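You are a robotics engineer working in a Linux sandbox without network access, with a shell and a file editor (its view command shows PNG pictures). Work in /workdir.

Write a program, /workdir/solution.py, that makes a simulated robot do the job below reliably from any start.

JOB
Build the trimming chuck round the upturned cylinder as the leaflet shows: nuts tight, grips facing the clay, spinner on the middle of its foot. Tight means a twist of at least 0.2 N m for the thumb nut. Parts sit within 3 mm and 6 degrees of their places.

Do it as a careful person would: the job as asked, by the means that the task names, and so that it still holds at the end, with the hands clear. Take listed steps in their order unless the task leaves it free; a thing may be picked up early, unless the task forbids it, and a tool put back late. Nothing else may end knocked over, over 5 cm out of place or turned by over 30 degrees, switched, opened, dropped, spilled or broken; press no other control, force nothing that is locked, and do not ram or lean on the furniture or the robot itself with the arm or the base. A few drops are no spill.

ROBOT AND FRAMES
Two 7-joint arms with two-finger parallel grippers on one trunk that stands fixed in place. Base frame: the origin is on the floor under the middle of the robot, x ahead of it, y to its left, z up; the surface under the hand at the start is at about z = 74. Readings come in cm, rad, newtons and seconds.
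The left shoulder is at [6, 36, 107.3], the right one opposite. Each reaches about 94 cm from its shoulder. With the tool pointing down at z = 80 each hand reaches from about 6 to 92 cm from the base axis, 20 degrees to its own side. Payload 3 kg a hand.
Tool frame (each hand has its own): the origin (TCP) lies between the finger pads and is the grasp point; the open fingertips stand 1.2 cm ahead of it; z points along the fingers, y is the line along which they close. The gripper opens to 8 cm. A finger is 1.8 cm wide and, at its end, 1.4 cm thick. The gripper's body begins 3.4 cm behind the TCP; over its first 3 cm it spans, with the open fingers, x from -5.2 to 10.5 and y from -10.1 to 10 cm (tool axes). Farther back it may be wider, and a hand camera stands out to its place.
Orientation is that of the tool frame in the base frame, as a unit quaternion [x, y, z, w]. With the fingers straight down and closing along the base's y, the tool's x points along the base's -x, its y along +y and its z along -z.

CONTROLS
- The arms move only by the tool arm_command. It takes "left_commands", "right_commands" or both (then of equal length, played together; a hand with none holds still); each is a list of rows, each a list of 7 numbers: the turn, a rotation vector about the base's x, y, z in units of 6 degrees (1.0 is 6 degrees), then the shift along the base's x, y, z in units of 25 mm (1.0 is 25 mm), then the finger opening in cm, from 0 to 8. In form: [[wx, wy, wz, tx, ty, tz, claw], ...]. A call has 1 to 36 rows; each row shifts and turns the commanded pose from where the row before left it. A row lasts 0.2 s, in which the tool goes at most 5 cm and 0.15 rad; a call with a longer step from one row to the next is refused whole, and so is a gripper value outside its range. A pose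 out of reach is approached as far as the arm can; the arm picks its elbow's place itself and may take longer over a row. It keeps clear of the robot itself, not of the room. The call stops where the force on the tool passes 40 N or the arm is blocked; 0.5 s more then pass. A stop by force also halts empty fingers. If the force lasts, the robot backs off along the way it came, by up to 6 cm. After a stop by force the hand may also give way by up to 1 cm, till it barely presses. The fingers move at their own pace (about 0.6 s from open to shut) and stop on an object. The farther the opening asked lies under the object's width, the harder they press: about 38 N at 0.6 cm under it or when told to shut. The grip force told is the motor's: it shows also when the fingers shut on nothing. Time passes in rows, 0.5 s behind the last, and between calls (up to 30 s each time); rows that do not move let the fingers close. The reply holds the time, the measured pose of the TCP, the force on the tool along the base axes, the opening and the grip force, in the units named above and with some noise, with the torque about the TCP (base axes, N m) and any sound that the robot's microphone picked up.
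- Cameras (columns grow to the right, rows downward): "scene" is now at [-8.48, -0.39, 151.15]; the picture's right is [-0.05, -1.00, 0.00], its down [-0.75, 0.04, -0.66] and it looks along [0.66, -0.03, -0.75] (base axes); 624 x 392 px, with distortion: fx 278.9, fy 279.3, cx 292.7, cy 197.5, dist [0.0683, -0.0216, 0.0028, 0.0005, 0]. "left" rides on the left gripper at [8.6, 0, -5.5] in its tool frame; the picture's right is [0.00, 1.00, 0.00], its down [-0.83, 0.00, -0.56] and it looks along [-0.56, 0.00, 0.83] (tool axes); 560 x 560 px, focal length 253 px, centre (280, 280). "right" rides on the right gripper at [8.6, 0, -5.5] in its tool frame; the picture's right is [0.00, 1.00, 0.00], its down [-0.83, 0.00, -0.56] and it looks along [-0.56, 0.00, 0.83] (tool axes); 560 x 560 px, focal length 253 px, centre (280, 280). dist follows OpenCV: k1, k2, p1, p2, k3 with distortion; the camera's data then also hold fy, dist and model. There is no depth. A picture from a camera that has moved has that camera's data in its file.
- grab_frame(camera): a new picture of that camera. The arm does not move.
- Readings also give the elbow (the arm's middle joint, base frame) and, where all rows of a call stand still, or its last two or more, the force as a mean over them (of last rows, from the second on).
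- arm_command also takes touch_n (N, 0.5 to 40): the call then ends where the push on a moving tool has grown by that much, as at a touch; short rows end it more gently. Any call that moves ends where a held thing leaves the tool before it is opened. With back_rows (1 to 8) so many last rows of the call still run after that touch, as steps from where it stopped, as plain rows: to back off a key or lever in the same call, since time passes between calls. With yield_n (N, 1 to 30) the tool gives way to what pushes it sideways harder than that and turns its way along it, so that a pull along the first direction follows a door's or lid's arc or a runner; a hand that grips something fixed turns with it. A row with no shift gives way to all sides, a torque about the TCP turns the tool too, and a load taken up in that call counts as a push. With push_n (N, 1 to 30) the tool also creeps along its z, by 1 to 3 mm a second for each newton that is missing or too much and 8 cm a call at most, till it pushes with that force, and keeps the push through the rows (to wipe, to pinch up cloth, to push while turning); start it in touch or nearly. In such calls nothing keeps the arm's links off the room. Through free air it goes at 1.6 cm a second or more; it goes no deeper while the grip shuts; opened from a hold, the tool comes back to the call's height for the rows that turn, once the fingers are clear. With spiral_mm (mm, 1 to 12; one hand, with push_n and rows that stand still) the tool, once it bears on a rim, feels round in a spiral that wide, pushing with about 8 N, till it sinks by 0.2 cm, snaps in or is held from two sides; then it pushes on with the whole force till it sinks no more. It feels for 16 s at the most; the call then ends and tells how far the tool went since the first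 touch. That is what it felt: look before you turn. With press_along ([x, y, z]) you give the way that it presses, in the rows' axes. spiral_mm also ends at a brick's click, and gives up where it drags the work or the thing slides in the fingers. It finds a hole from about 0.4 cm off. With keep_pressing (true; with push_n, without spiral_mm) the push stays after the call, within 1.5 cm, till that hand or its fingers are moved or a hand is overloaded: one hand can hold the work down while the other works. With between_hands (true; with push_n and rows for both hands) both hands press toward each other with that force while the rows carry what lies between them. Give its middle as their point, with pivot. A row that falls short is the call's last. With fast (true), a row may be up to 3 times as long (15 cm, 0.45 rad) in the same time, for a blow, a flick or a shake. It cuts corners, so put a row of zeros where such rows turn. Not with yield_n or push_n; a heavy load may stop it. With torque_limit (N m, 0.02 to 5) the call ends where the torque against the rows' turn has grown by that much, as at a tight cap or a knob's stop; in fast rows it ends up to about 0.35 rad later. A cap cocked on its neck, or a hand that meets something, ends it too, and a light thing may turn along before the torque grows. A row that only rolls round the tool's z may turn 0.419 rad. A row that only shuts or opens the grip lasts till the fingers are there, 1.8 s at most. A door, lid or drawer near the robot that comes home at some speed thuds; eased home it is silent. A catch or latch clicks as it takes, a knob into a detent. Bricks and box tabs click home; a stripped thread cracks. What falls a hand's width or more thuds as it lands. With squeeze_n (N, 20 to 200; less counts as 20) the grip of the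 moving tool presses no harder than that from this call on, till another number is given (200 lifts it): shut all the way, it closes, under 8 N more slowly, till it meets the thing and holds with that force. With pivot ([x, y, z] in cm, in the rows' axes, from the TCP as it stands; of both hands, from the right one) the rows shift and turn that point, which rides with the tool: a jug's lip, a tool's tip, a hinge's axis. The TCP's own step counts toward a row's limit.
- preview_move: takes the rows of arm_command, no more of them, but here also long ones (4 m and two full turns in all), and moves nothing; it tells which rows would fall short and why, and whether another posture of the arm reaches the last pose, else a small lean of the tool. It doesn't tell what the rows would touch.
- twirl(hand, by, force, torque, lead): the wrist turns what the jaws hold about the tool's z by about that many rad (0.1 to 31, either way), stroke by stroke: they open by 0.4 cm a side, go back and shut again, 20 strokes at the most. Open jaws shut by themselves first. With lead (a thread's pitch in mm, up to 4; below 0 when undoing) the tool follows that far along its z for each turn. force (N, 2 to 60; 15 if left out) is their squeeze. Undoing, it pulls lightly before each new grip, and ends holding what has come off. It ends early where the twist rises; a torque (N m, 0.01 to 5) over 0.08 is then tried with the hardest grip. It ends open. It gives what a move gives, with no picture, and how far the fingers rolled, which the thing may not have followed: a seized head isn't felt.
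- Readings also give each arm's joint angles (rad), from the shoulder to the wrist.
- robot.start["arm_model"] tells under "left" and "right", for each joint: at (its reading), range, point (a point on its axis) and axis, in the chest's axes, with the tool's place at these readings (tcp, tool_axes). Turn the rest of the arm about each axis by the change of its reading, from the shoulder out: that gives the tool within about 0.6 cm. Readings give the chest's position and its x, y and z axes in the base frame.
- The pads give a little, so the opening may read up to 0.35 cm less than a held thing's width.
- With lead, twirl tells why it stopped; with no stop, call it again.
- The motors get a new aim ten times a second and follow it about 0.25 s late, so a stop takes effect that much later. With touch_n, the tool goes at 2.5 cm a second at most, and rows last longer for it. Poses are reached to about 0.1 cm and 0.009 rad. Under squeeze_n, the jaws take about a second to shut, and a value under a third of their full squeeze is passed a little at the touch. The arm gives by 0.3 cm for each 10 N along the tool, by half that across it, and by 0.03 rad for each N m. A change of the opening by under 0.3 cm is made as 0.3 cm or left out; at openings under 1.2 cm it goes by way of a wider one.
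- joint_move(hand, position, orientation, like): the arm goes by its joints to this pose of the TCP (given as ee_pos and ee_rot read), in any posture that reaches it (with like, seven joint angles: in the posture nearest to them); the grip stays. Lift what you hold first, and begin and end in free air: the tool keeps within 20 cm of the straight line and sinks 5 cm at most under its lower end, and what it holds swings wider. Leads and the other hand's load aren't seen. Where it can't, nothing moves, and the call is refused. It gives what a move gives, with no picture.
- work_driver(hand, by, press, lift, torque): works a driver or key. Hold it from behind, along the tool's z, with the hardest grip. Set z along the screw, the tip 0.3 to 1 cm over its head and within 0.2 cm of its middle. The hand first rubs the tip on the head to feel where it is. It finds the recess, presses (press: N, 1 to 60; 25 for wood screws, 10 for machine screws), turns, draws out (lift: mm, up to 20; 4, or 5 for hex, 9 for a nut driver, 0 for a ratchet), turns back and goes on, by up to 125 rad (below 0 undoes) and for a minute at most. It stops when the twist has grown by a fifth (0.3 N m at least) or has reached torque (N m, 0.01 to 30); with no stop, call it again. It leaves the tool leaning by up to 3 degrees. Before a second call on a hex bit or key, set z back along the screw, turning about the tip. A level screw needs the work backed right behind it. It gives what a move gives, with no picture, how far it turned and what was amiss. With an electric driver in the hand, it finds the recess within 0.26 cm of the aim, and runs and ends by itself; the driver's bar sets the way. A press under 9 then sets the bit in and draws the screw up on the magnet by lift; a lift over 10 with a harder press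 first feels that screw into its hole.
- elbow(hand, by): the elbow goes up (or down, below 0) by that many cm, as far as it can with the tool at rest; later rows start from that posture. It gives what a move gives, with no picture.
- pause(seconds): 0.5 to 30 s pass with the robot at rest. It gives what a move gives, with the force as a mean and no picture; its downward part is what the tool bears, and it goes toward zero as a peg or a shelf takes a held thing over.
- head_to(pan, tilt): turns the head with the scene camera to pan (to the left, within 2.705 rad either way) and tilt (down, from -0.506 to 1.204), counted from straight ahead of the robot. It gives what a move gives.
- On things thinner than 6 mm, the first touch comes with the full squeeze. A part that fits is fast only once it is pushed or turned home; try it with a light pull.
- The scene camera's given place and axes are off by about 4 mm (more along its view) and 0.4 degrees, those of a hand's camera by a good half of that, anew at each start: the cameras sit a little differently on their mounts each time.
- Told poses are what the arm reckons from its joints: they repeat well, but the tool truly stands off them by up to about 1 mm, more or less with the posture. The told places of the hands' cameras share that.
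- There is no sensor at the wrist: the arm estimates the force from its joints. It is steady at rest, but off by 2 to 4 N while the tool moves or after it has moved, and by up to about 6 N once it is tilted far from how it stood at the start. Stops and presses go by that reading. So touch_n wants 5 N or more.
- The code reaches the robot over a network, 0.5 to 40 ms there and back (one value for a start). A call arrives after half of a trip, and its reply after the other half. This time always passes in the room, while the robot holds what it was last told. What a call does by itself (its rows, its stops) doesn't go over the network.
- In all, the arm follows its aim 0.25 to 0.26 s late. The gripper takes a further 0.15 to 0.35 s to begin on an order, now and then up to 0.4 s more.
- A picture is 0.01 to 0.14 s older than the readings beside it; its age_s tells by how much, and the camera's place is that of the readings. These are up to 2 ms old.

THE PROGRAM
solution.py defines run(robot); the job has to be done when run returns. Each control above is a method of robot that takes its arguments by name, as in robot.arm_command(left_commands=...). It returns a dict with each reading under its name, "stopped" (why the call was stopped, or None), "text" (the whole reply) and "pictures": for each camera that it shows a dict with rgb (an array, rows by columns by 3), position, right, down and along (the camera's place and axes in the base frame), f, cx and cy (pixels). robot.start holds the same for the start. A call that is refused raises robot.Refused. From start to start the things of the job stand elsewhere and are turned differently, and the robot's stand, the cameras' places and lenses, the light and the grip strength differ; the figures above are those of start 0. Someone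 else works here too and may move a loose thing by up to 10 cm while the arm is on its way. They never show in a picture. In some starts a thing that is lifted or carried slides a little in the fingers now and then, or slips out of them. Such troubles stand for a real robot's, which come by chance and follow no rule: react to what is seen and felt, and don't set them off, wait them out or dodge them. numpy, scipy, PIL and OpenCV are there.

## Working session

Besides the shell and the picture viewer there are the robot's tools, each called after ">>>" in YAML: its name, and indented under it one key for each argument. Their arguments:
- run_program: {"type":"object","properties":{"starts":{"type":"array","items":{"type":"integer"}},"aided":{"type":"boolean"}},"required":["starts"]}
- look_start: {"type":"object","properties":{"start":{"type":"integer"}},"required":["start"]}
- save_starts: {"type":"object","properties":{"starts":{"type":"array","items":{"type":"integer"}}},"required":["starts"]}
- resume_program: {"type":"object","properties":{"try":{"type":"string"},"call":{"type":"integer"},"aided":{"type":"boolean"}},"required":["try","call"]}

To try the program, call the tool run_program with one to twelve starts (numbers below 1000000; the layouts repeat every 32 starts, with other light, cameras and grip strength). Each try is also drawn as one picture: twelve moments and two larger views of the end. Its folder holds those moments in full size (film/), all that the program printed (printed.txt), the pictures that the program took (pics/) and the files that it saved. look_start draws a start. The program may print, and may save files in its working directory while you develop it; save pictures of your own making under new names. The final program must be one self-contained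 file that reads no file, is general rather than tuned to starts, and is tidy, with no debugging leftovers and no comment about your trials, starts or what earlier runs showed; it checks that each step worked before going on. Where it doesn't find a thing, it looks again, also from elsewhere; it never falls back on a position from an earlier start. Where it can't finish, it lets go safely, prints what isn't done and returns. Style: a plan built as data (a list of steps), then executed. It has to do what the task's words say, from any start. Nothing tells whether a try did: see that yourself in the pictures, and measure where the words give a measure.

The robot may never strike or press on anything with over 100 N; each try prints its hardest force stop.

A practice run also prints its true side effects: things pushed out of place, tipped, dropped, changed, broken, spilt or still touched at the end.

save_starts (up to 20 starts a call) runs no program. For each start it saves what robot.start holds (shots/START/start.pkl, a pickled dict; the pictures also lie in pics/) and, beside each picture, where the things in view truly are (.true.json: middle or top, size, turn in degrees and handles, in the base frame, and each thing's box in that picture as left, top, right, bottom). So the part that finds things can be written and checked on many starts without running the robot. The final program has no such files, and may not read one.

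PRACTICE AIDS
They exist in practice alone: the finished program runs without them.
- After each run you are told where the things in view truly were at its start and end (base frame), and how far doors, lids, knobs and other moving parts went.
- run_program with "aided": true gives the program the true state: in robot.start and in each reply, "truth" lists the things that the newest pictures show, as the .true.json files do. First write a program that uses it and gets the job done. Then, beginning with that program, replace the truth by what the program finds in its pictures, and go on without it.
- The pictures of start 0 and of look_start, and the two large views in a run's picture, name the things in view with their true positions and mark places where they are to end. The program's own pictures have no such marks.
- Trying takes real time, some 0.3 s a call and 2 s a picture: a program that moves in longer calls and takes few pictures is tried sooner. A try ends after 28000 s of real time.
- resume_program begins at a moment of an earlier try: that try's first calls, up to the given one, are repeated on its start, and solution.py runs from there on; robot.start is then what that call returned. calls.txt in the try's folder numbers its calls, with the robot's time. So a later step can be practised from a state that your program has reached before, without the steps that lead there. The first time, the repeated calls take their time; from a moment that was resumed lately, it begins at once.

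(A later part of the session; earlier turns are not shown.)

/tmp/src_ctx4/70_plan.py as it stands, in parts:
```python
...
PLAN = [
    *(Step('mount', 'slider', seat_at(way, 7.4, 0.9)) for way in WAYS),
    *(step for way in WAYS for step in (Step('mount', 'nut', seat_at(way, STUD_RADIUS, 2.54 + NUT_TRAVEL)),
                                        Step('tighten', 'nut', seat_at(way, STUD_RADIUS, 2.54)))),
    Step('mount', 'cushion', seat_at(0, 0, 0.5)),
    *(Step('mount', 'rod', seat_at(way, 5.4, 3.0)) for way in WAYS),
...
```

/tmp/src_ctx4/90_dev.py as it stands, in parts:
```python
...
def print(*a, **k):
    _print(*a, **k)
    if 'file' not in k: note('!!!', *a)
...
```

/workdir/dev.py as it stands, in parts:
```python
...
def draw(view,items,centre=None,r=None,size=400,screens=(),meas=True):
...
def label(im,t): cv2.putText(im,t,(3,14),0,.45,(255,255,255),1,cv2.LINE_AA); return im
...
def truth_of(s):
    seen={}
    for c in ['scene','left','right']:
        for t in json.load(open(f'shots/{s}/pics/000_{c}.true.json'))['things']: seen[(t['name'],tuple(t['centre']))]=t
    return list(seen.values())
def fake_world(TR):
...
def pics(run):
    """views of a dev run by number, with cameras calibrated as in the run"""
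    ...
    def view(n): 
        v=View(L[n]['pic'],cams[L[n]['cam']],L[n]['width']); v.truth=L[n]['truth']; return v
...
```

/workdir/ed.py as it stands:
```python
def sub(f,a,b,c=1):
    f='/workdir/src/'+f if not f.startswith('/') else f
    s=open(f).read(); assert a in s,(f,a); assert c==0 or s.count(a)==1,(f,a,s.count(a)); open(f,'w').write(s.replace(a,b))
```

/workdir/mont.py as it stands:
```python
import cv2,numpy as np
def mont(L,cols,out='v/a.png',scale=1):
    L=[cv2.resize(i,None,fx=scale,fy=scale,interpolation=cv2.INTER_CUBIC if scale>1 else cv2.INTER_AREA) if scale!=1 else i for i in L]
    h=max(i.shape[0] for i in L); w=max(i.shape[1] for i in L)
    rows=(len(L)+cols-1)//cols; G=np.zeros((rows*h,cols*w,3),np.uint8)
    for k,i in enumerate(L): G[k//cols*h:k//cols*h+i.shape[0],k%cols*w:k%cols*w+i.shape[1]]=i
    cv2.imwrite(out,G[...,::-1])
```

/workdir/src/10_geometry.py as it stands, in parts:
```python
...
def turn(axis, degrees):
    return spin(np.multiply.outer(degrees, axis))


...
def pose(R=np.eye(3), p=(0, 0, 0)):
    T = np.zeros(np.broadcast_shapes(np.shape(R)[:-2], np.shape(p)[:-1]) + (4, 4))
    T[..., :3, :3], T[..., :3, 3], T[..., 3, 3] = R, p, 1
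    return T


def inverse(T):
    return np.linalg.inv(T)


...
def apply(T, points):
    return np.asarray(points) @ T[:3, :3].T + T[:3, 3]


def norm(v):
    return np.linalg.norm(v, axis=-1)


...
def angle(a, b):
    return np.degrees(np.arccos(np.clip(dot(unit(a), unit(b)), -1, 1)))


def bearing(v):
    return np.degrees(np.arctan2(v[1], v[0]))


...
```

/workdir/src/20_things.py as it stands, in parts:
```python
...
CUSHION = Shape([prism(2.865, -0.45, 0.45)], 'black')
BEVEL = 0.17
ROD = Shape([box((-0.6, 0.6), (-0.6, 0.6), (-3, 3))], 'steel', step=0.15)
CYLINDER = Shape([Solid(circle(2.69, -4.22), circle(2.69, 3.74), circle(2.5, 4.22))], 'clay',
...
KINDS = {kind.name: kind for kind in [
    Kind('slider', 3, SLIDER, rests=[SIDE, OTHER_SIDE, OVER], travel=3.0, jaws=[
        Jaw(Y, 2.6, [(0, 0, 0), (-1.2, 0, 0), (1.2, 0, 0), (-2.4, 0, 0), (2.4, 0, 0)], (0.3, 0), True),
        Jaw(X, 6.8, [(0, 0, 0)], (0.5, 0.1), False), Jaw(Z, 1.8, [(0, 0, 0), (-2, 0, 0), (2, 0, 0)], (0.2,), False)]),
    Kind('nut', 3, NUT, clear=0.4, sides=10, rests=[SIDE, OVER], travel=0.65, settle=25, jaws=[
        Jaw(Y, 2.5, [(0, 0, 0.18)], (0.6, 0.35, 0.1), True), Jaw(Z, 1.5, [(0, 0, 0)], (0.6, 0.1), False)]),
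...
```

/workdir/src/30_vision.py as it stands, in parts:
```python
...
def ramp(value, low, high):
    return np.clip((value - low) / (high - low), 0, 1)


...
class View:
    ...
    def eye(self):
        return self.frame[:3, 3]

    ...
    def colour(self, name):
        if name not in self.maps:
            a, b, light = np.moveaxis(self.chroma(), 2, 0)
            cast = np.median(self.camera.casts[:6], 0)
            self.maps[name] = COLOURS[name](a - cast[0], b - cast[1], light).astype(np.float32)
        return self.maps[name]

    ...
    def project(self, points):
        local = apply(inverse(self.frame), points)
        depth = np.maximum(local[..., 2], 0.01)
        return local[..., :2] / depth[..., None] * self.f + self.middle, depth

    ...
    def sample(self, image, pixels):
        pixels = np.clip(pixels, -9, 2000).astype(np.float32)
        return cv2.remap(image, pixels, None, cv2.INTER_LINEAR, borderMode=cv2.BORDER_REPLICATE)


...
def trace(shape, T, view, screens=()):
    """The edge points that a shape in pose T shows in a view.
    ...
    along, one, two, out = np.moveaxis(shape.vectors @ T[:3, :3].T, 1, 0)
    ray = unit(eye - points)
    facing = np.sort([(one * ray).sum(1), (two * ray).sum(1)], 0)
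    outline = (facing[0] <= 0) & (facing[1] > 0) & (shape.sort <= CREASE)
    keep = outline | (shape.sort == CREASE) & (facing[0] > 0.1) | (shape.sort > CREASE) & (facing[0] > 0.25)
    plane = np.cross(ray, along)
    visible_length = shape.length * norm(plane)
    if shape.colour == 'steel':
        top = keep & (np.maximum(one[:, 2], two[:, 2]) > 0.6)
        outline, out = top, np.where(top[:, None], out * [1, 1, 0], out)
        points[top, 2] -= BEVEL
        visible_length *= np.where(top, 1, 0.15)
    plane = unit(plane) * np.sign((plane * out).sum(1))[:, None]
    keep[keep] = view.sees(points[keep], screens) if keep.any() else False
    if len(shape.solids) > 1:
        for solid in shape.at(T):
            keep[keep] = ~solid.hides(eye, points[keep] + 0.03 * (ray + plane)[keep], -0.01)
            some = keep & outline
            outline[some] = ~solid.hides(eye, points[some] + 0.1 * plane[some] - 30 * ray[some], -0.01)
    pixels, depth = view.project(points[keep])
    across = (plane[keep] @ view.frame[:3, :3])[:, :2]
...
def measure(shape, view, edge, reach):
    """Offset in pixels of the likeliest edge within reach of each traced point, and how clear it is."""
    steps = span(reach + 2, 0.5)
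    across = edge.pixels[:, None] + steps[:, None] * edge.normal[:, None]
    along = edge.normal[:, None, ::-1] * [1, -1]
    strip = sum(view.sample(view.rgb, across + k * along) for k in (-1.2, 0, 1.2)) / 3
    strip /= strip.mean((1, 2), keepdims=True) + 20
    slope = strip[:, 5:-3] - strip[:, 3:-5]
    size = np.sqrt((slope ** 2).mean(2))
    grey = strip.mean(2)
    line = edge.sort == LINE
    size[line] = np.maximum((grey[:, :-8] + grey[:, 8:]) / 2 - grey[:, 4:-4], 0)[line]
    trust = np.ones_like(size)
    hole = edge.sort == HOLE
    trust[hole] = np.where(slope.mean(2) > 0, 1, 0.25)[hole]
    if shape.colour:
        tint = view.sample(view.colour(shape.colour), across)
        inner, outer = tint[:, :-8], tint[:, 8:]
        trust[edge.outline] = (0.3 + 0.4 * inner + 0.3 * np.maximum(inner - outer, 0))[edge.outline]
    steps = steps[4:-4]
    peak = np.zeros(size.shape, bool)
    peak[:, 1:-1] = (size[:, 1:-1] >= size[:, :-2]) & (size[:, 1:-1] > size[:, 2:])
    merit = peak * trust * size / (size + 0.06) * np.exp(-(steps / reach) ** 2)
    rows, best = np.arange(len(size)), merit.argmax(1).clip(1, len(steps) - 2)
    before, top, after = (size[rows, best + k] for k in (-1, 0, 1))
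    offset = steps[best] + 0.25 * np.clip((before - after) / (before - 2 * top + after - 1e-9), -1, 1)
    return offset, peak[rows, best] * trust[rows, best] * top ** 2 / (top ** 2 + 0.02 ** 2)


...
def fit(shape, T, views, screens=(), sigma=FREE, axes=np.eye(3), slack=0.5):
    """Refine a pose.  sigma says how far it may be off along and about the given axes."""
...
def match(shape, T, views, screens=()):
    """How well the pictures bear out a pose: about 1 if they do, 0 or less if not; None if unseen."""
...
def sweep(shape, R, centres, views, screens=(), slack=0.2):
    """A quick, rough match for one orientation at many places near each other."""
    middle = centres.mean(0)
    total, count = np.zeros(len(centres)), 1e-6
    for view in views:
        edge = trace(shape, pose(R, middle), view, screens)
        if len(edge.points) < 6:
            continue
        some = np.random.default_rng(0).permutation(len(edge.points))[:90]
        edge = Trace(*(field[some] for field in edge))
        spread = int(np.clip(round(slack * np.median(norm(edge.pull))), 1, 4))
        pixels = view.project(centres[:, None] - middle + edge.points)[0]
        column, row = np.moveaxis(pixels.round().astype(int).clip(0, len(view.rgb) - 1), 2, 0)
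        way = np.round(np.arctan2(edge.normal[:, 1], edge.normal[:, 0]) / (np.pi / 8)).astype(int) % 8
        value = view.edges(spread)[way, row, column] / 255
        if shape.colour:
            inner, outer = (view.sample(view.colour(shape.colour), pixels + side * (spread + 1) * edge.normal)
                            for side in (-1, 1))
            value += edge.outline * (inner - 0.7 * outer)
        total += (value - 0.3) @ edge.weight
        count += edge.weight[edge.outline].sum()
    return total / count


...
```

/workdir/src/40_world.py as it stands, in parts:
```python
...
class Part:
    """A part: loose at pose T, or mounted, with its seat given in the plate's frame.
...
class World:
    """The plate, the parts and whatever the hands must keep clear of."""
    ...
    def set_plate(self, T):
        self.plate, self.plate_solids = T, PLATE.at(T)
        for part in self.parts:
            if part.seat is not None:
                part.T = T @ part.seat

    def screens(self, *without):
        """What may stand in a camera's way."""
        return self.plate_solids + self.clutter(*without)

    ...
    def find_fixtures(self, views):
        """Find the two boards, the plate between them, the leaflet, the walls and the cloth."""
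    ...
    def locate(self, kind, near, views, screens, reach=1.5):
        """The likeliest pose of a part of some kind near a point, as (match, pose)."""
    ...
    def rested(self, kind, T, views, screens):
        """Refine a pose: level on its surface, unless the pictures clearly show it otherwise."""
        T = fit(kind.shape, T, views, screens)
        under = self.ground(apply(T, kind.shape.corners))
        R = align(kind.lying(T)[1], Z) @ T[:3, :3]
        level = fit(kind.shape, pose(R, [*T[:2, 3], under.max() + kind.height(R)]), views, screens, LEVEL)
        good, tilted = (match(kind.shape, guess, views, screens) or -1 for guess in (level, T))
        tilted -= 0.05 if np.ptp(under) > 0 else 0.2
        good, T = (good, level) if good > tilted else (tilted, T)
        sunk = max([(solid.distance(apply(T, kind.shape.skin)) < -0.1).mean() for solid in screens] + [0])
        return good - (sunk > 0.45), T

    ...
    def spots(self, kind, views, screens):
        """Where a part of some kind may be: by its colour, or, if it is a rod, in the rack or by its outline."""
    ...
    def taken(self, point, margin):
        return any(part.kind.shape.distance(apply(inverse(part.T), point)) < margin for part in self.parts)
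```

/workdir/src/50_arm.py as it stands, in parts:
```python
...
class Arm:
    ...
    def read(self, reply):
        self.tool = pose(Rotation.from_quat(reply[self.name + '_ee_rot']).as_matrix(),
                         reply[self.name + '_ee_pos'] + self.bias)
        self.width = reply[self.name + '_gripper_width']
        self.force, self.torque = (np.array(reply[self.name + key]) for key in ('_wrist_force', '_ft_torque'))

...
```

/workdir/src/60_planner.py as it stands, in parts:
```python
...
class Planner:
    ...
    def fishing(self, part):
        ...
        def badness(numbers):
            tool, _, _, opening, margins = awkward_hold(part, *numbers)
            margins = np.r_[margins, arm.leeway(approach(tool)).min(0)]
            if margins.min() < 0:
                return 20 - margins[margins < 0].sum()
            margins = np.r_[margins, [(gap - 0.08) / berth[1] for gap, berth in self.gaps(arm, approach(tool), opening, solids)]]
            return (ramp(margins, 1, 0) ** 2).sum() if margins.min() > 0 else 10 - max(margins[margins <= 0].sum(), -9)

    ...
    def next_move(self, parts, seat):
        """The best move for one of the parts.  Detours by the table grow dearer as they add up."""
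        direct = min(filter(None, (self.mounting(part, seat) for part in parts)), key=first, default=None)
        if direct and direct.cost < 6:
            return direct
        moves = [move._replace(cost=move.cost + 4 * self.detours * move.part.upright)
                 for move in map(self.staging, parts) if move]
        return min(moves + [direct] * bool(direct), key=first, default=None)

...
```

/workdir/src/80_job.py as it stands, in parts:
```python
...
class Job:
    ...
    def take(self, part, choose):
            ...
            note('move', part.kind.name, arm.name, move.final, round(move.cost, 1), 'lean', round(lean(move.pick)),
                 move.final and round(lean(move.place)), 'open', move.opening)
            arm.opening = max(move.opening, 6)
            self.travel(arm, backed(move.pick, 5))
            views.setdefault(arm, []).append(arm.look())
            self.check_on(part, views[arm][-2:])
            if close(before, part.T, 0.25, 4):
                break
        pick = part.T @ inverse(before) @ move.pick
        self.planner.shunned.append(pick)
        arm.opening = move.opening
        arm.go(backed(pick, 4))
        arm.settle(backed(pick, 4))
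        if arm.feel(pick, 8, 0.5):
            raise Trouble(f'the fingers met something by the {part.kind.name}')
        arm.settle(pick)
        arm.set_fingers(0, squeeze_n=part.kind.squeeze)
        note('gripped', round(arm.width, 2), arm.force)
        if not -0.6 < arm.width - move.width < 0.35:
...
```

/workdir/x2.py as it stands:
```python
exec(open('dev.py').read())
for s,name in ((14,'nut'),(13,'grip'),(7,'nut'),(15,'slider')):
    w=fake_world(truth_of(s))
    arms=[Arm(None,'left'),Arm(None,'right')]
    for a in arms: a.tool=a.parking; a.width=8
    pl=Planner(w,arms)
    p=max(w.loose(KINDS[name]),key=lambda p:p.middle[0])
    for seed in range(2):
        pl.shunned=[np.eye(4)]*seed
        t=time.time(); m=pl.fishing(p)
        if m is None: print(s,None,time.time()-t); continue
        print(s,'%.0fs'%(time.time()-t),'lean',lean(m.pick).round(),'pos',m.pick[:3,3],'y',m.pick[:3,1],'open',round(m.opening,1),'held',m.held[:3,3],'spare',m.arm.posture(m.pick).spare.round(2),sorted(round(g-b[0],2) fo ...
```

```bash
cd /workdir && python3 - <<'E'
from ed import sub
sub('60_planner.py',"return (ramp(margins, 1, 0) ** 2).sum() if margins.min() > 0 else 10 - max(margins[margins <= 0].sum(), -9)",
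"return -0.2 * np.log(margins.clip(0.01, 1)).sum() if margins.min() > 0 else 10 - max(margins[margins <= 0].sum(), -9)")
sub('60_planner.py',"""        return min(moves + [direct] * bool(direct), key=first, default=None)""",
"""        return min(moves + [direct] * bool(direct), key=first, default=None) or next(filter(None, map(self.fishing, parts)), None)""")
sub('80_job.py',"""        pick = part.T @ inverse(before) @ move.pick
        self.planner.shunned.append(pick)
""","""        pick = part.T @ inverse(before) @ move.pick
        self.planner.shunned.append(pick)
""")
E
sed -i "s/(7,'nut'),(15,'slider')//; s/range(2)/range(1)/" x2.py; python3 x2.py; grep -n "rod" runs/020_start9/log.txt | cut -c1-200 | head -60
```

```text
14 None 23.422595500946045
13 26s lean 28.0 pos [ 87.89 -12.81  75.8 ] y [-0.59  0.81  0.02] open 6.7 held [-0.25  0.    1.02] spare 1.55 [np.float64(-0.36), np.float64(0.15), np.float64(5.35)] 1.7930187339750843
108:[449s c273 p66] ===== mount rod 0 
109:[452s c275 p67] follow rod 0.05 0.06 0.1 | true rod err [ 0.    0.17 -0.  ] yaw -1/-91.0 tilt 0/0
110:[452s c275 p67] !!! mount rod: the rod is not where it was 
111:[462s c281 p69] follow rod 0.27 0.06 0.09 | true rod err [-0.    0.18 -0.01] yaw -1/-91.0 tilt 0/0
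112:[462s c281 p69] move rod left True 0.5 lean 0 0 open 3.0 
113:[464s c283 p70] follow rod 0.15 0.15 0.16 | true rod err [ 0.    0.03 -0.01] yaw -1/-91.0 tilt 0/0
115:[472s c291 p71] record 0.41 0.06 [ 0.02  0.02 -0.09] [ 0.07 -1.42  0.01] | true rod err [-0.02 -0.    0.  ] yaw -1/-91.0 tilt 0/0
116:[477s c294 p72] load [0.43 0.43 0.43] [0. 0. 0.] [-0.  0.  0.] | true rod err [ 0.01  0.04 -0.04] yaw -6/-96.0 tilt 0/0
120:[490s c303 p73] home rod 0.5 [0.12 0.06 0.  ] [ 0.08 -0.1  -0.21] | true rod err [ 0.01  0.05 -0.03] yaw -6/-96.0 tilt 0/0
121:[490s c303 p73] ===== mount rod 120 
122:[493s c305 p74] follow rod 0.14 0.05 0.03 | true rod err [ 0.04  0.17 -0.03] yaw -1/-91.0 tilt 0/0
123:[493s c305 p74] move rod left True 0.6 lean 0 0 open 3.0 
124:[494s c307 p75] follow rod 0.17 0.15 1.33 | true rod err [-0.    0.03 -0.03] yaw -2/-91.0 tilt 0/0
126:[503s c315 p76] record 0.45 -0.2 [ 0.08  0.02 -0.16] [-0.05 -1.51  0.09] | true rod err [-0.02 -0.01 -0.06] yaw -2/-92.0 tilt 0/0
128:[507s c317 p76] !!! mount rod: the left arm did not get there: stopped in row 10 (left hand): the held thing left the tool; the commanded pose is now the measured one 
129:[520s c323 p78] follow rod 0.52 0.18 0.13 | true rod err [ 0.    0.09 -0.  ] yaw -1/-91.0 tilt 0/0
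130:[520s c323 p78] move rod left True 0.5 lean 0 0 open 3.0 
131:[524s c325 p79] follow rod 0.32 0.02 0.58 | true rod err [ 0.02  0.09 -0.  ] yaw -0/-91.0 tilt 0/0
133:[533s c333 p80] record 0.5 -0.03 [ 0.02  0.01 -0.1 ] [ 0.17 -1.41  0.01] | true rod err [ 0.02 -0.01 -0.03] yaw -1/-90.0 tilt 0/0
134:[538s c336 p81] load [0.46 0.47 0.5 ] [-0. -0. -0.] [ 0.  0. -0.] | true rod err [-0.02  0.12 -0.03] yaw -66/-155.0 tilt 0/0
138:[550s c345 p82] home rod 0.6 [ 0.07 -0.02  0.01] [-0.15 -0.14  1.27] | true rod err [ 0.05  0.06 -0.08] yaw -64/-155.0 tilt 0/0
139:[550s c345 p82] ===== mount rod -120 
140:[554s c347 p83] follow rod 0.2 0.97 32.27 | true rod err [ 5.5  -2.98  2.4 ] yaw 5/28.0 tilt 0/90
141:[554s c347 p83] !!! mount rod: the way is blocked 
142:[567s c351 p84] follow rod 0.2 0.36 10.64 | true rod err [ 5.18 -2.81  2.4 ] yaw 16/28.0 tilt 0/90
143:[569s c353 p85] follow rod 0.26 2.77 91.07 | true rod err [ 6.46 -3.29 -0.  ] yaw 0/28.0 tilt 90/90
144:[569s c353 p85] !!! mount rod: the rod cannot be taken 
145:[575s c357 p86] follow rod -1 0.0 90.0 | true rod err [ 6.46 -3.29 -0.  ] yaw 0/28.0 tilt 0/90
146:[575s c357 p86] !!! mount rod: the rod is not where it was 
147:[773s c411 p107] follow rod 0.07 0.1 0.04 | true nut err [-8.45 29.11 -3.79] yaw 89/60.0 tilt 90/0
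148:[773s c411 p107] !!! mount rod: the rod is not where it was 
149:[785s c417 p109] follow rod -0.05 0.75 15.53 | true rod err [-4.83 22.67  2.62] yaw 87/28.0 tilt 14/90
150:[785s c417 p109] !!! mount rod: the rod is not where it was 
151:[796s c423 p111] follow rod -0.01 0.35 0.05 | true rod err [-1.82  5.77  3.3 ] yaw -1/28.0 tilt 0/90
152:[796s c423 p111] !!! mount rod: the rod is not where it was 
153:[807s c429 p113] follow rod 0.19 1.79 19.7 | true rod err [-0.02  0.17  0.17] yaw -5/-96.0 tilt 2/0
154:[807s c429 p113] move rod left True 0.6 lean 1 1 open 3.0 
155:[810s c431 p114] follow rod 0.91 0.28 1.93 | true rod err [ 0.01  0.06 -0.08] yaw -6/-96.0 tilt 0/0
156:[810s c431 p114] move rod left True 0.6 lean 0 0 open 3.0 
157:[811s c433 p115] follow rod 0.87 0.01 0.24 | true rod err [ 0.02  0.06 -0.08] yaw -6/-96.0 tilt 0/0
159:[820s c441 p116] record -1 -1 [-0.03  0.   -0.  ] [-0.02 -0.14  0.02] | true rod err [ 0.06  0.03 -0.07] yaw -6/-96.0 tilt 0/0
160:[827s c444 p117] load [0.14 0.19 0.31] [0. 0. 0.] [-0.  0.  0.] | true rod err [ 0.06  0.05 -0.08] yaw -126/144.0 tilt 0/0
164:[839s c453 p118] home rod 0.41 [ 0.01  0.06 -0.  ] [-0.22 -0.   -3.33] | true rod err [-0.01  0.02 -0.07] yaw -129/144.0 tilt 0/0
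```

```bash
cd /workdir && cat > x1.py <<'E'
exec(open('dev.py').read())
V=pics('020_start9')
c=np.array([81.1,31.5,74.6]); T=pose(turn(Z,28)@turn(X,90),c); T2=pose(turn(Z,28)@turn(Y,90),c)
ims=[]
for n in (77,78,79,83,84,85,86,87):
    v=V(n); ims.append(label(draw(v,[],c,7,size=350),str(n)))
for n in (67,70,74,75):
    v=V(n); t=min([t for t in v.truth if 'rod' in t['name']],key=lambda t:norm(v.tool[:3,3]-t['centre']))
    ims.append(label(draw(v,[],np.array(t['centre'])+2*Z,4,size=350),str(n)))
mont(ims,4)
print([t for t in V(78).truth if 'rod' in t['name']])
E
rm -f v/a.png; python3 x1.py
```

```text
[{'name': 'chuck rod', 'centre': [74.2, 32.2, 74.6], 'size': [1.2, 1.2, 6.0], 'yaw': 67.0, 'tilt': 90, 'foot_top_z': [74.0, 75.2]}, {'name': 'chuck rod', 'centre': [77.2, 17.2, 79.2], 'size': [1.2, 1.2, 6.0], 'yaw': -96.0, 'tilt': 0, 'foot_top_z': [76.2, 82.2]}, {'name': 'chuck rod', 'centre': [79.5, 37.4, 77.9], 'size': [1.2, 1.2, 6.0], 'yaw': -91.0, 'tilt': 0, 'foot_top_z': [74.9, 80.9]}]
```

View /workdir/v/a.png

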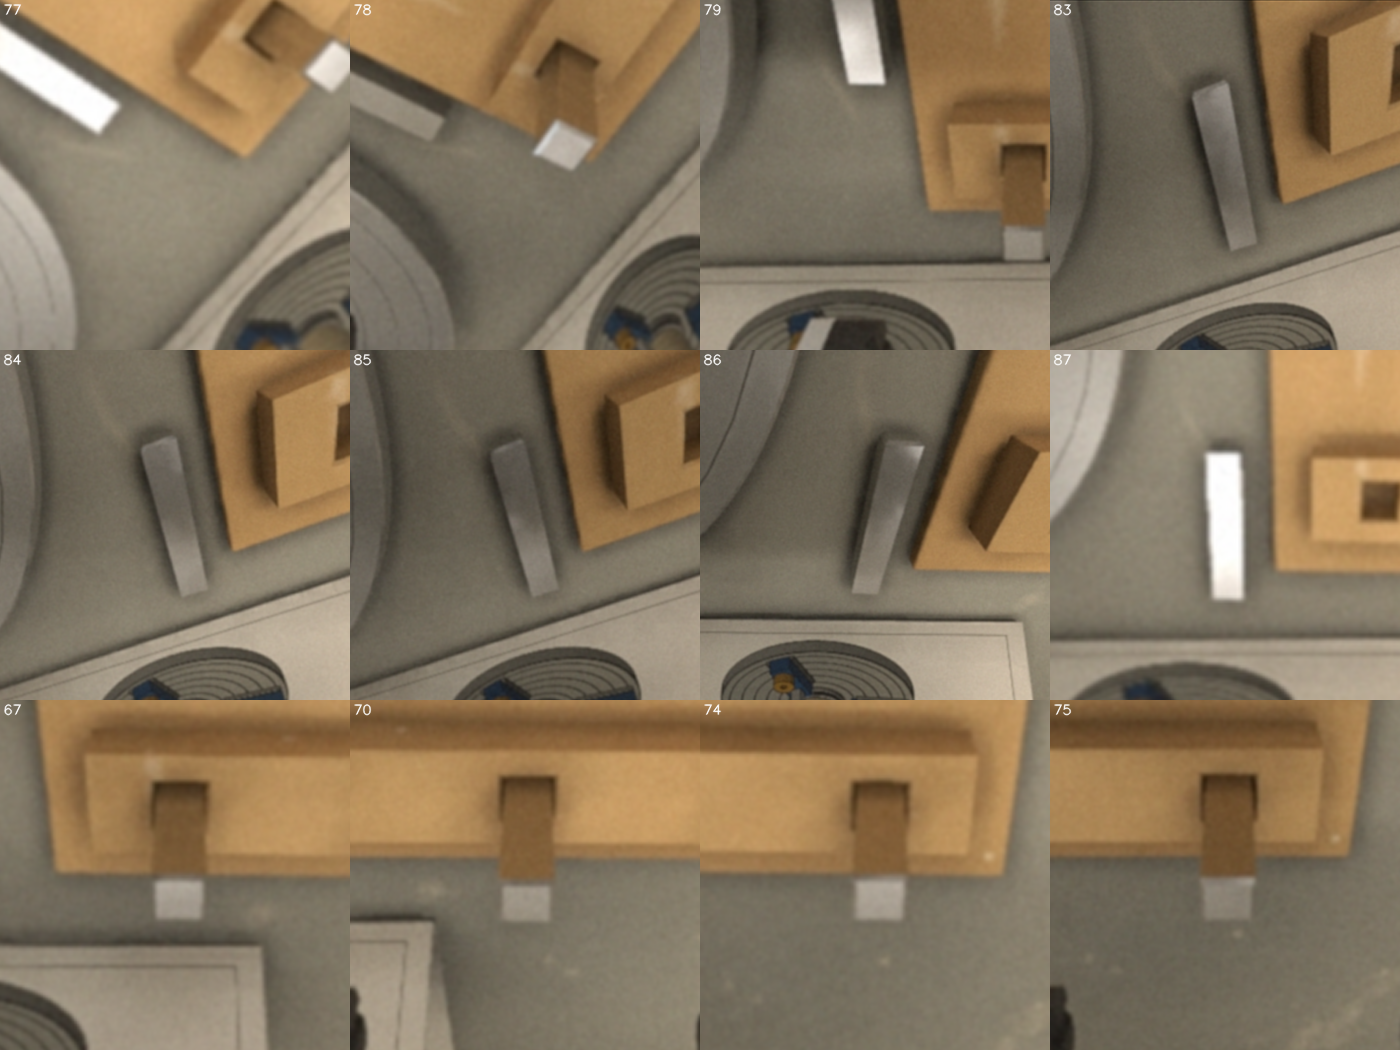

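```bash
cd /workdir && cat > x1.py <<'E'
exec(open('dev.py').read())
V=pics('020_start9')
def rodpose(t):
    c=np.array(t['centre']); return pose(turn(Z,t['yaw'])@(turn(X,90) if t['tilt']>60 else np.eye(3)),c)
ims=[]
for n in (67,70,74,75,78,83,84,87):
    v=V(n); R=[t for t in v.truth if 'rod' in t['name']]
    t=min(R,key=lambda t:norm(v.tool[:3,3]-t['centre'])) if n<78 else min(R,key=lambda t:t['centre'][2])
    T=rodpose(t)
    if n>=78:
        T=max([pose(turn(Z,k)@T[:3,:3],T[:3,3]) for k in range(0,180,2)],key=lambda T:match(ROD,T,[v]) or -1)
    F=fit(ROD,T,[v],(),(0.3,0.3,0.003,0.01,0.01,3),slack=.3)
    e=trace(ROD,F,v); o,c=measure(ROD,v,e,2)
    print(n,t['centre'],t['yaw'],round(bearing(F[:,2]) if n>=78 else 0),(F-T)[:3,3],'match',round(match(ROD,F,[v]),2),'top off',o[e.outline].mean().round(2),o[e.outline].std().round(2),'clear',c[e.outline].mean().round(2),'w',e.weight[e.outline].sum().round(1),e.weight[~e.outline].sum().round(1), 'px/cm',np.median(norm(e.pull)).round(1))
    ims.append(label(draw(v,[(ROD,F)],F[:3,3]+(2.5*Z if n<78 else 0),1.8 if n<78 else 4,size=380),str(n)))
mont(ims,4)
E
rm -f v/a.png; python3 x1.py
```

```text
67 [79.5, 37.4, 77.9] -91.0 0 [-0. -0.  0.] match 0.07 top off -0.26 0.97 clear 0.41 w 15.2 3.2 px/cm 16.2
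70 [79.6, 43.9, 77.9] -91.0 0 [0.03 0.11 0.  ] match 0.17 top off -0.02 0.74 clear 0.48 w 16.5 4.0 px/cm 18.0
74 [79.7, 50.4, 77.9] -91.0 0 [0.01 0.03 0.  ] match 0.14 top off -0.29 0.77 clear 0.47 w 15.2 3.3 px/cm 16.2
75 [79.7, 50.4, 77.9] -91.0 0 [-0.04  0.08 -0.  ] match 0.3 top off -0.14 0.85 clear 0.61 w 16.6 4.0 px/cm 18.2
78 [74.2, 32.2, 74.6] 67.0 -2 [-0.04  0.02  0.  ] match 0.29 top off 0.17 0.39 clear 0.69 w 34.9 2.7 px/cm 12.5
83 [81.1, 31.5, 74.6] 28.0 -3 [ 0.07  0.11 -0.  ] match 0.36 top off -0.07 0.23 clear 0.68 w 32.1 4.4 px/cm 19.9
84 [81.1, 31.5, 74.6] 28.0 -2 [0.03 0.09 0.  ] match 0.31 top off 0.19 0.28 clear 0.72 w 51.0 1.1 px/cm 20.2
87 [81.1, 31.5, 74.6] 28.0 -3 [ 0.07  0.01 -0.  ] match 0.39 top off -0.15 0.23 clear 0.68 w 15.1 2.1 px/cm 9.4
```

View /workdir/v/a.png

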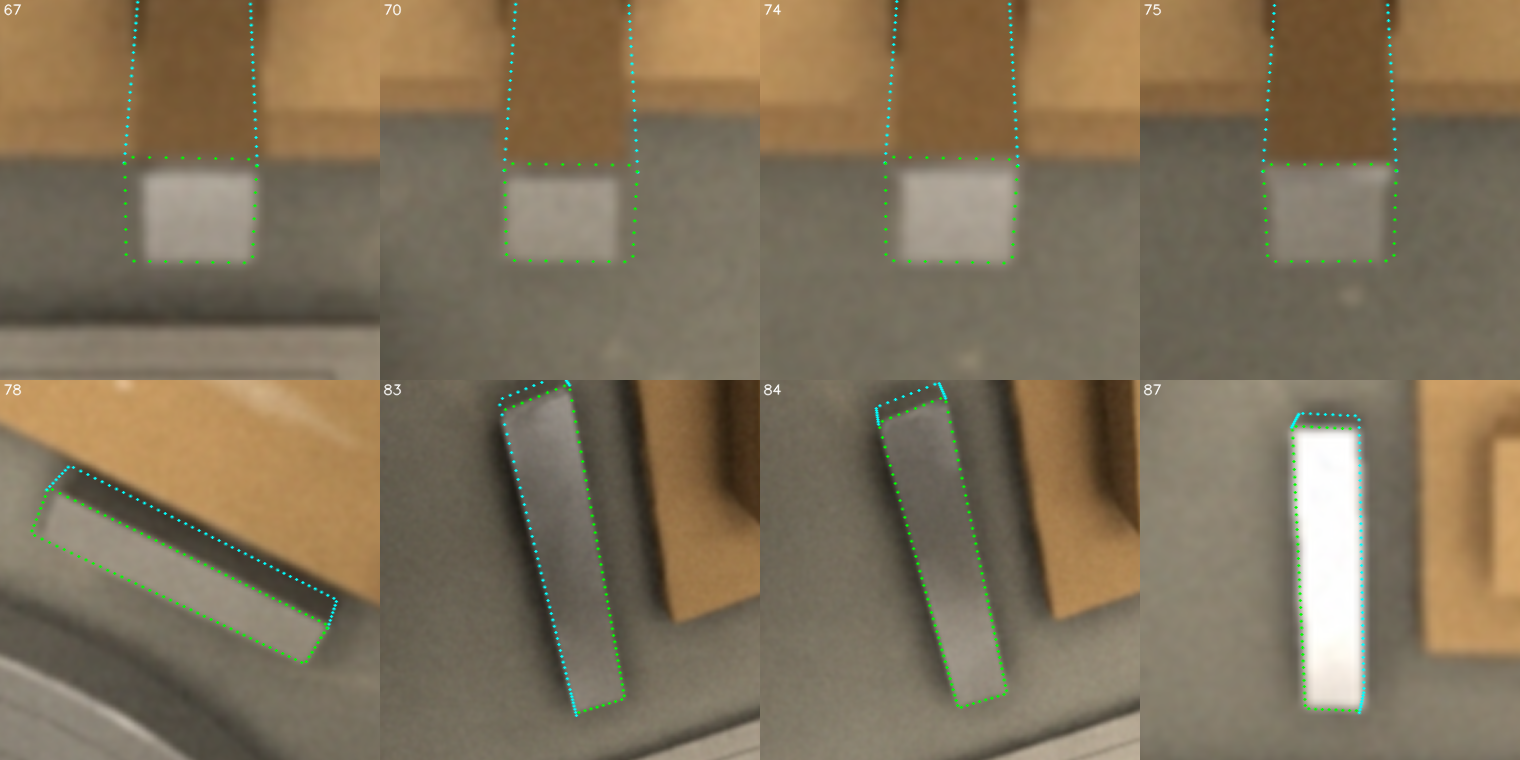

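```bash
cd /workdir && python3 - <<'E'
from ed import sub
sub('30_vision.py','''        top = keep & (np.maximum(one[:, 2], two[:, 2]) > 0.6)
        outline, out = top, np.where(top[:, None], out * [1, 1, 0], out)
        points[top, 2] -= BEVEL
        visible_length *= np.where(top, 1, 0.15)
''','''        outline, end = keep & (np.maximum(one[:, 2], two[:, 2]) > 0.7), np.abs(shape.vectors[:, 0, 2]) < 0.5
        out = np.where(outline[:, None], np.where(one[:, 2:] > two[:, 2:], two, one), out)
        points -= CHAMFER * out * (outline & end)[:, None]
        visible_length *= np.where(outline, np.where(end, 1, 0.4), 0.1)
''')
sub('20_things.py','BEVEL = 0.17\n','CHAMFER = 0.09\n')
sub('30_vision.py','''    if shape.colour:
        tint = view.sample(view.colour(shape.colour), across)''','''    if shape.colour not in (None, 'steel'):
        tint = view.sample(view.colour(shape.colour), across)''')
E
cat > x4.py <<'E'
exec(open('dev.py').read())
import re
def rodpose(t):
    c=np.array(t['centre']); return pose(turn(Z,t['yaw'])@(turn(X,90) if t['tilt']>60 else np.eye(3)),c)
rows={}
for run in sys.argv[1:]:
    V=pics(run)
    for l in open(f'runs/{run}/log.txt'):
        m=re.match(r'\[\d+s c\d+ p(\d+)\] (follow rod|home rod)',l)
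        if not m: continue
        n=int(m[1]); v=V(n); R=[t for t in v.truth or [] if 'rod' in t['name']]
        if not R: continue
        t=min(R,key=lambda t:norm((v.tool@pose(p=(0,0,7)))[:3,3]-t['centre']))
        if t['tilt']>5: continue
        T=rodpose(t); F=fit(ROD,T,[v],(),(0.3,0.3,0.003,0.01,0.01,3),slack=.3)
        e=trace(ROD,F,v); o,c=measure(ROD,v,e,2)
        if not e.outline.any(): continue
        rows.setdefault(m[2],[]).append([match(ROD,F,[v]) or -1,o[e.outline].mean()/np.median(norm(e.pull)),*((F-T)[:3,3]@v.tool[:3,:3])[:2]])
for k,r in rows.items():
    r=np.array(r); print(k,len(r),'mean',r.mean(0),'std',r.std(0),'low',np.sort(r[:,0])[:8])
E
python3 x4.py 020_start3 020_start7 020_start9 020_start13 018_start2 018_start4 018_start6 018_start10
```

```text
Traceback (most recent call last):
  File "/workdir/x4.py", line 16, in <module>
    e=trace(ROD,F,v); o,c=measure(ROD,v,e,2)
                          ~~~~~~~^^^^^^^^^^^
  File "/workdir/src/30_vision.py", line 146, in measure
    strip = sum(view.sample(view.rgb, across + k * along) for k in (-1.2, 0, 1.2)) / 3
            ~~~^^^^^^^^^^^^^^^^^^^^^^^^^^^^^^^^^^^^^^^^^^^^^^^^^^^^^^^^^^^^^^^^^^^
  File "/workdir/src/30_vision.py", line 146, in <genexpr>
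    strip = sum(view.sample(view.rgb, across + k * along) for k in (-1.2, 0, 1.2)) / 3
                ~~~~~~~~~~~^^^^^^^^^^^^^^^^^^^^^^^^^^^^^^
  File "/workdir/src/30_vision.py", line 103, in sample
    return cv2.remap(image, pixels, None, cv2.INTER_LINEAR, borderMode=cv2.BORDER_REPLICATE)
           ~~~~~~~~~^^^^^^^^^^^^^^^^^^^^^^^^^^^^^^^^^^^^^^^^^^^^^^^^^^^^^^^^^^^^^^^^^^^^^^^^
cv2.error: OpenCV(4.12.0) /io/opencv/modules/imgproc/src/imgwarp.cpp:1703: error: (-215:Assertion failed) !_map1.empty() in function 'remap'
```

```bash
cd /workdir && python3 - <<'E'
from ed import sub
sub('/workdir/x4.py',"""e=trace(ROD,F,v); o,c=measure(ROD,v,e,2)
        if not e.outline.any(): continue""","""e=trace(ROD,F,v)
        if not e.outline.any(): continue
        o,c=measure(ROD,v,e,2)""")
sub('/workdir/x4.py',"norm((v.tool@pose(p=(0,0,7)))[:3,3]-t['centre'])","norm(v.project(np.array(t['centre']))[0]-[280,260])")
E
for c in 0.05 0.09 0.13; do sed -i "s/^CHAMFER = .*/CHAMFER = $c/" src/20_things.py; echo $c; python3 x4.py 020_start3 020_start7 020_start9 020_start13 018_start2 018_start4 018_start6 018_start10; done
```

```text
0.05
follow rod 45 mean [ 0.41 -0.    0.13  0.03] std [0.09 0.02 0.08 0.05] low [0.25 0.25 0.25 0.27 0.28 0.29 0.29 0.31]
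home rod 18 mean [ 0.43 -0.01  0.09  0.02] std [0.07 0.02 0.06 0.04] low [0.29 0.3  0.31 0.35 0.38 0.43 0.45 0.46]
0.09
follow rod 45 mean [ 0.49 -0.01  0.07  0.03] std [0.12 0.01 0.07 0.04] low [0.25 0.28 0.29 0.3  0.31 0.35 0.36 0.38]
home rod 18 mean [ 0.52 -0.    0.09  0.02] std [0.11 0.01 0.07 0.03] low [0.33 0.36 0.38 0.38 0.44 0.46 0.5  0.53]
0.13
follow rod 45 mean [0.37 0.02 0.07 0.02] std [0.1  0.01 0.07 0.04] low [0.18 0.2  0.22 0.23 0.25 0.27 0.28 0.29]
home rod 18 mean [0.37 0.01 0.09 0.01] std [0.07 0.01 0.06 0.04] low [0.26 0.26 0.29 0.31 0.31 0.35 0.36 0.36]
```

```bash
cd /workdir && python3 - <<'E'
from ed import sub
sub('30_vision.py','points -= CHAMFER * out * (outline & end)[:, None]','points -= CHAMFER * (one + two) * (outline & end)[:, None]')
E
for c in 0.09; do sed -i "s/^CHAMFER = .*/CHAMFER = $c/" src/20_things.py; echo $c; python3 x4.py 020_start3 020_start7 020_start9 020_start13 018_start2 018_start4 018_start6 018_start10; done
cat > x5.py <<'E'
exec(open('dev.py').read())
V=pics('020_start9')
def world_at(n):
    TR={}
    for k in list(range(1,17)): 
        for t in V(k).truth: TR[(t['name'],tuple(np.round(np.array(t['centre'])/2)))]=t
    w=fake_world(truth_of(9)); w.slots=[p.T for p in w.parts if p.kind.name=='rod']
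    w.slots=[pose(turn(Z,-1),T[:3,3]) for T in w.slots]
    w.parts=[]; 
    pl=[t for t in V(n).truth if 'plate' in t['name']]
    w.set_plate(pose(turn(Z,-6),[*pl[0]['centre'][:2],76.19]))
    for st in PLAN[:10]:
        if st.action=='tighten' : continue
        p=Part(KINDS[st.kind],w.plate@st.seat); p.seat=st.seat; w.parts.append(p)
    for t in V(n).truth:
        if 'rod' in t['name'] and t['centre'][2]>79: p=Part(KINDS['rod'],pose(turn(Z,t['yaw']),t['centre'])); p.seat=inverse(w.plate)@p.T; w.parts.append(p)
    return w
k=KINDS['rod']
for group in ([77],[77,78],[87],[86,87,88],[86,87,88,89,90,91],list(range(86,107))):
    views=[V(n) for n in group]; w=world_at(77 if group[0]<80 else 82)
    t=time.time(); scr=w.screens(); out=[]
    for spot in itertools.islice((s for s in w.spots(k,views,scr) if not w.taken(s,.4)),9):
        g,T=w.locate(k,spot,views,scr)
        out.append(f"{g:.2f}@{T[0,3]:.0f},{T[1,3]:.0f},{T[2,3]:.1f}/{angle(T[:3,2],Z):.0f}")
    print(group[0],len(group),'%.0fs'%(time.time()-t),*out)
E
python3 x5.py
```

```text
0.09
follow rod 45 mean [ 0.48 -0.01  0.05  0.02] std [0.15 0.01 0.07 0.05] low [0.12 0.16 0.18 0.2  0.25 0.27 0.28 0.3 ]
home rod 18 mean [ 0.52 -0.    0.04  0.02] std [0.13 0.01 0.05 0.03] low [0.25 0.29 0.35 0.4  0.42 0.45 0.51 0.52]
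77 1 7s 0.65@80,37,77.9/0 0.00@80,43,77.9/0 -1.00@80,50,77.9/0 0.24@97,41,74.6/90 -1.00@70,4,77.0/0 0.48@87,29,77.0/0 0.65@80,37,77.9/0 -0.06@55,-32,74.6/90 0.21@78,19,79.2/0
77 2 10s 0.49@80,37,77.9/0 -0.25@80,44,77.9/0 -0.41@79,50,77.9/0 -1.00@70,4,77.0/0 0.49@80,37,77.9/0 -0.06@55,-32,74.6/90 -1.00@67,-6,77.9/0 0.21@78,19,79.2/0 0.16@66,14,76.7/89
87 1 4s -0.43@79,37,77.9/0 -0.31@80,43,77.9/0 0.00@80,51,77.9/0 -1.00@88,7,77.0/0 -1.00@88,10,77.0/0 0.23@76,20,79.2/0 0.46@87,29,77.0/0 0.29@72,25,79.2/0 0.05@75,17,79.2/0
86 3 12s -0.43@79,37,77.9/0 -0.31@80,43,77.9/0 0.00@80,51,77.9/0 -1.00@38,-44,77.0/0 -1.00@63,-7,77.9/0 0.08@62,4,74.6/90 -1.00@69,-14,77.9/0 0.27@87,30,74.6/90 -1.00@88,10,77.0/0
86 6 28s -0.20@79,37,77.9/0 -0.44@79,44,77.9/0 -0.26@79,50,77.9/0 -1.00@37,-45,77.0/0 -1.00@33,-23,74.6/0 0.09@58,45,77.9/0 0.27@87,30,74.6/90 0.23@31,17,74.6/90 -1.00@88,10,77.0/0
86 21 46s -0.20@79,37,77.9/0 -0.44@79,44,77.9/0 -0.27@79,50,77.9/0 -1.00@88,9,77.0/0 0.27@87,30,74.6/90 0.23@29,75,77.0/0 0.21@31,70,77.0/0 0.56@81,32,74.6/90 0.02@71,26,76.8/90
```

```bash
cd /workdir && python3 - <<'E'
from ed import sub
sub('30_vision.py','''        if shape.colour:
            inner, outer = (''','''        if shape.colour not in (None, 'steel'):
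            inner, outer = (''')
sub('30_vision.py','total, count = np.zeros(len(centres)), 1e-6','total, count = np.zeros(len(centres)), 3.0')
sub('40_world.py','apply(T, kind.shape.skin)) < -0.1).mean()','apply(T, 0.7 * kind.shape.skin)) < -0.05).mean()')
E
sed -i 's/spot in itertools.islice((s for s in w.spots(k,views,scr) if not w.taken(s,.4)),9)/spot in itertools.islice((s for s in w.spots(k,views,scr) if not w.taken(s,.4)),3,13)/' x5.py
python3 - <<'E'
import re
s=open('/workdir/x5.py').read()
s=s.replace("    w.parts=[]; \n","    w.parts=[]; w2=World(); w2.find_fixtures([V(k) for k in range(1,9)]); w=w2\n")
s=s.replace("    for t in V(n).truth:\n","""    for t in truth_of(9):
        for nm in ('cylinder','grip','spinner'):
            if nm in t['name']: w.parts.append(Part(KINDS[nm],pose(turn(Z,t['yaw']),t['centre'])))
    for t in V(n).truth:
""")
s=s.replace("k=KINDS['rod']","k=KINDS['rod']; world_at=functools.cache(world_at)")
open('/workdir/x5.py','w').write(s)
E
python3 x5.py
```

```text
77 1 5s 0.65@80,37,77.9/0 0.55@74,32,74.7/87 -1.00@77,48,77.9/0 -0.36@77,43,79.1/12 -0.18@68,18,79.2/0 -0.20@79,19,76.8/90 -1.00@82,46,75.5/0 -0.42@77,38,77.9/0 0.40@71,33,77.9/0 0.47@87,29,77.0/0
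77 2 8s 0.50@80,37,77.9/0 0.48@74,32,74.6/90 -0.21@79,49,77.9/0 0.12@70,27,76.8/90 0.07@68,20,76.8/90 -1.00@82,47,75.5/0 -1.00@82,42,75.5/0 0.16@66,14,76.7/89 -1.00@88,34,77.0/0 -1.00@67,10,79.2/0
87 1 3s 0.70@81,32,74.6/90 -0.36@78,48,78.9/7 -0.37@78,37,77.9/0 -0.33@78,42,79.4/8 -0.03@78,17,79.2/0 0.32@87,9,77.0/0 -1.00@88,34,77.0/0 0.22@87,28,74.6/90 -0.15@80,49,77.9/0 -1.00@88,8,74.6/0
86 3 11s 0.56@81,32,74.6/90 -1.00@88,28,77.0/0 -1.00@88,34,77.0/0 -0.13@80,19,77.2/25 -0.36@78,48,78.9/7 -0.37@78,37,77.9/0 0.03@71,15,76.8/90 -0.33@78,42,79.4/8 -0.15@68,14,79.2/0 0.53@87,11,73.6/88
86 6 22s 0.56@81,32,74.6/90 -1.00@88,28,77.0/0 -1.00@88,34,77.0/0 -0.13@80,19,77.2/25 -0.00@70,23,79.2/0 -0.29@70,15,79.2/0 0.53@87,11,73.6/88 -1.00@82,47,75.5/0 -0.04@71,14,76.8/90 -0.13@78,37,77.9/0
86 21 35s 0.56@81,32,74.6/90 -1.00@88,28,77.0/0 -1.00@88,34,77.0/0 -0.55@78,50,77.9/0 -1.00@88,9,77.0/0 -0.13@80,19,77.2/25 -0.00@70,23,79.2/0 -0.49@80,49,77.9/0 0.08@27,61,77.0/0 0.04@72,14,76.8/90
```

```bash
cd /workdir && cat > x1.py <<'E'
exec(open('dev.py').read())
ims=[]
for run,n in (('020_start9',87),('020_start13',85),('020_start7',3),('020_start3',6)):
    V=pics(run); w=World(); w.find_fixtures([V(k) for k in range(1,9)])
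    L=w.furniture[-1]; print(run,L.corners.min(0),L.corners.max(0),w.plate[:3,3])
    v=V(n); im=draw(v,[],size=560)
    P=v.project(L.corners)[0]
    for a in P:
        for b in P: cv2.line(im,tuple(a.astype(int).tolist()),tuple(b.astype(int).tolist()),(0,255,0),1)
    ims.append(im)
mont(ims,2)
E
rm -f v/a.png; python3 x1.py
```

```text
020_start9 [86.64 -0.39 74.  ] [106.28  39.73 100.6 ] [71.61 17.72 76.12]
020_start13 [82.29 -8.1  73.95] [101.85  31.97 100.62] [66.02 13.47 76.12]
020_start7 [ 86.66 -16.53  73.98] [106.81  23.82 100.61] [72.2   4.13 76.15]
020_start3 [82.1  -1.55 73.97] [101.52  38.48 100.62] [68.22 19.91 76.07]
```

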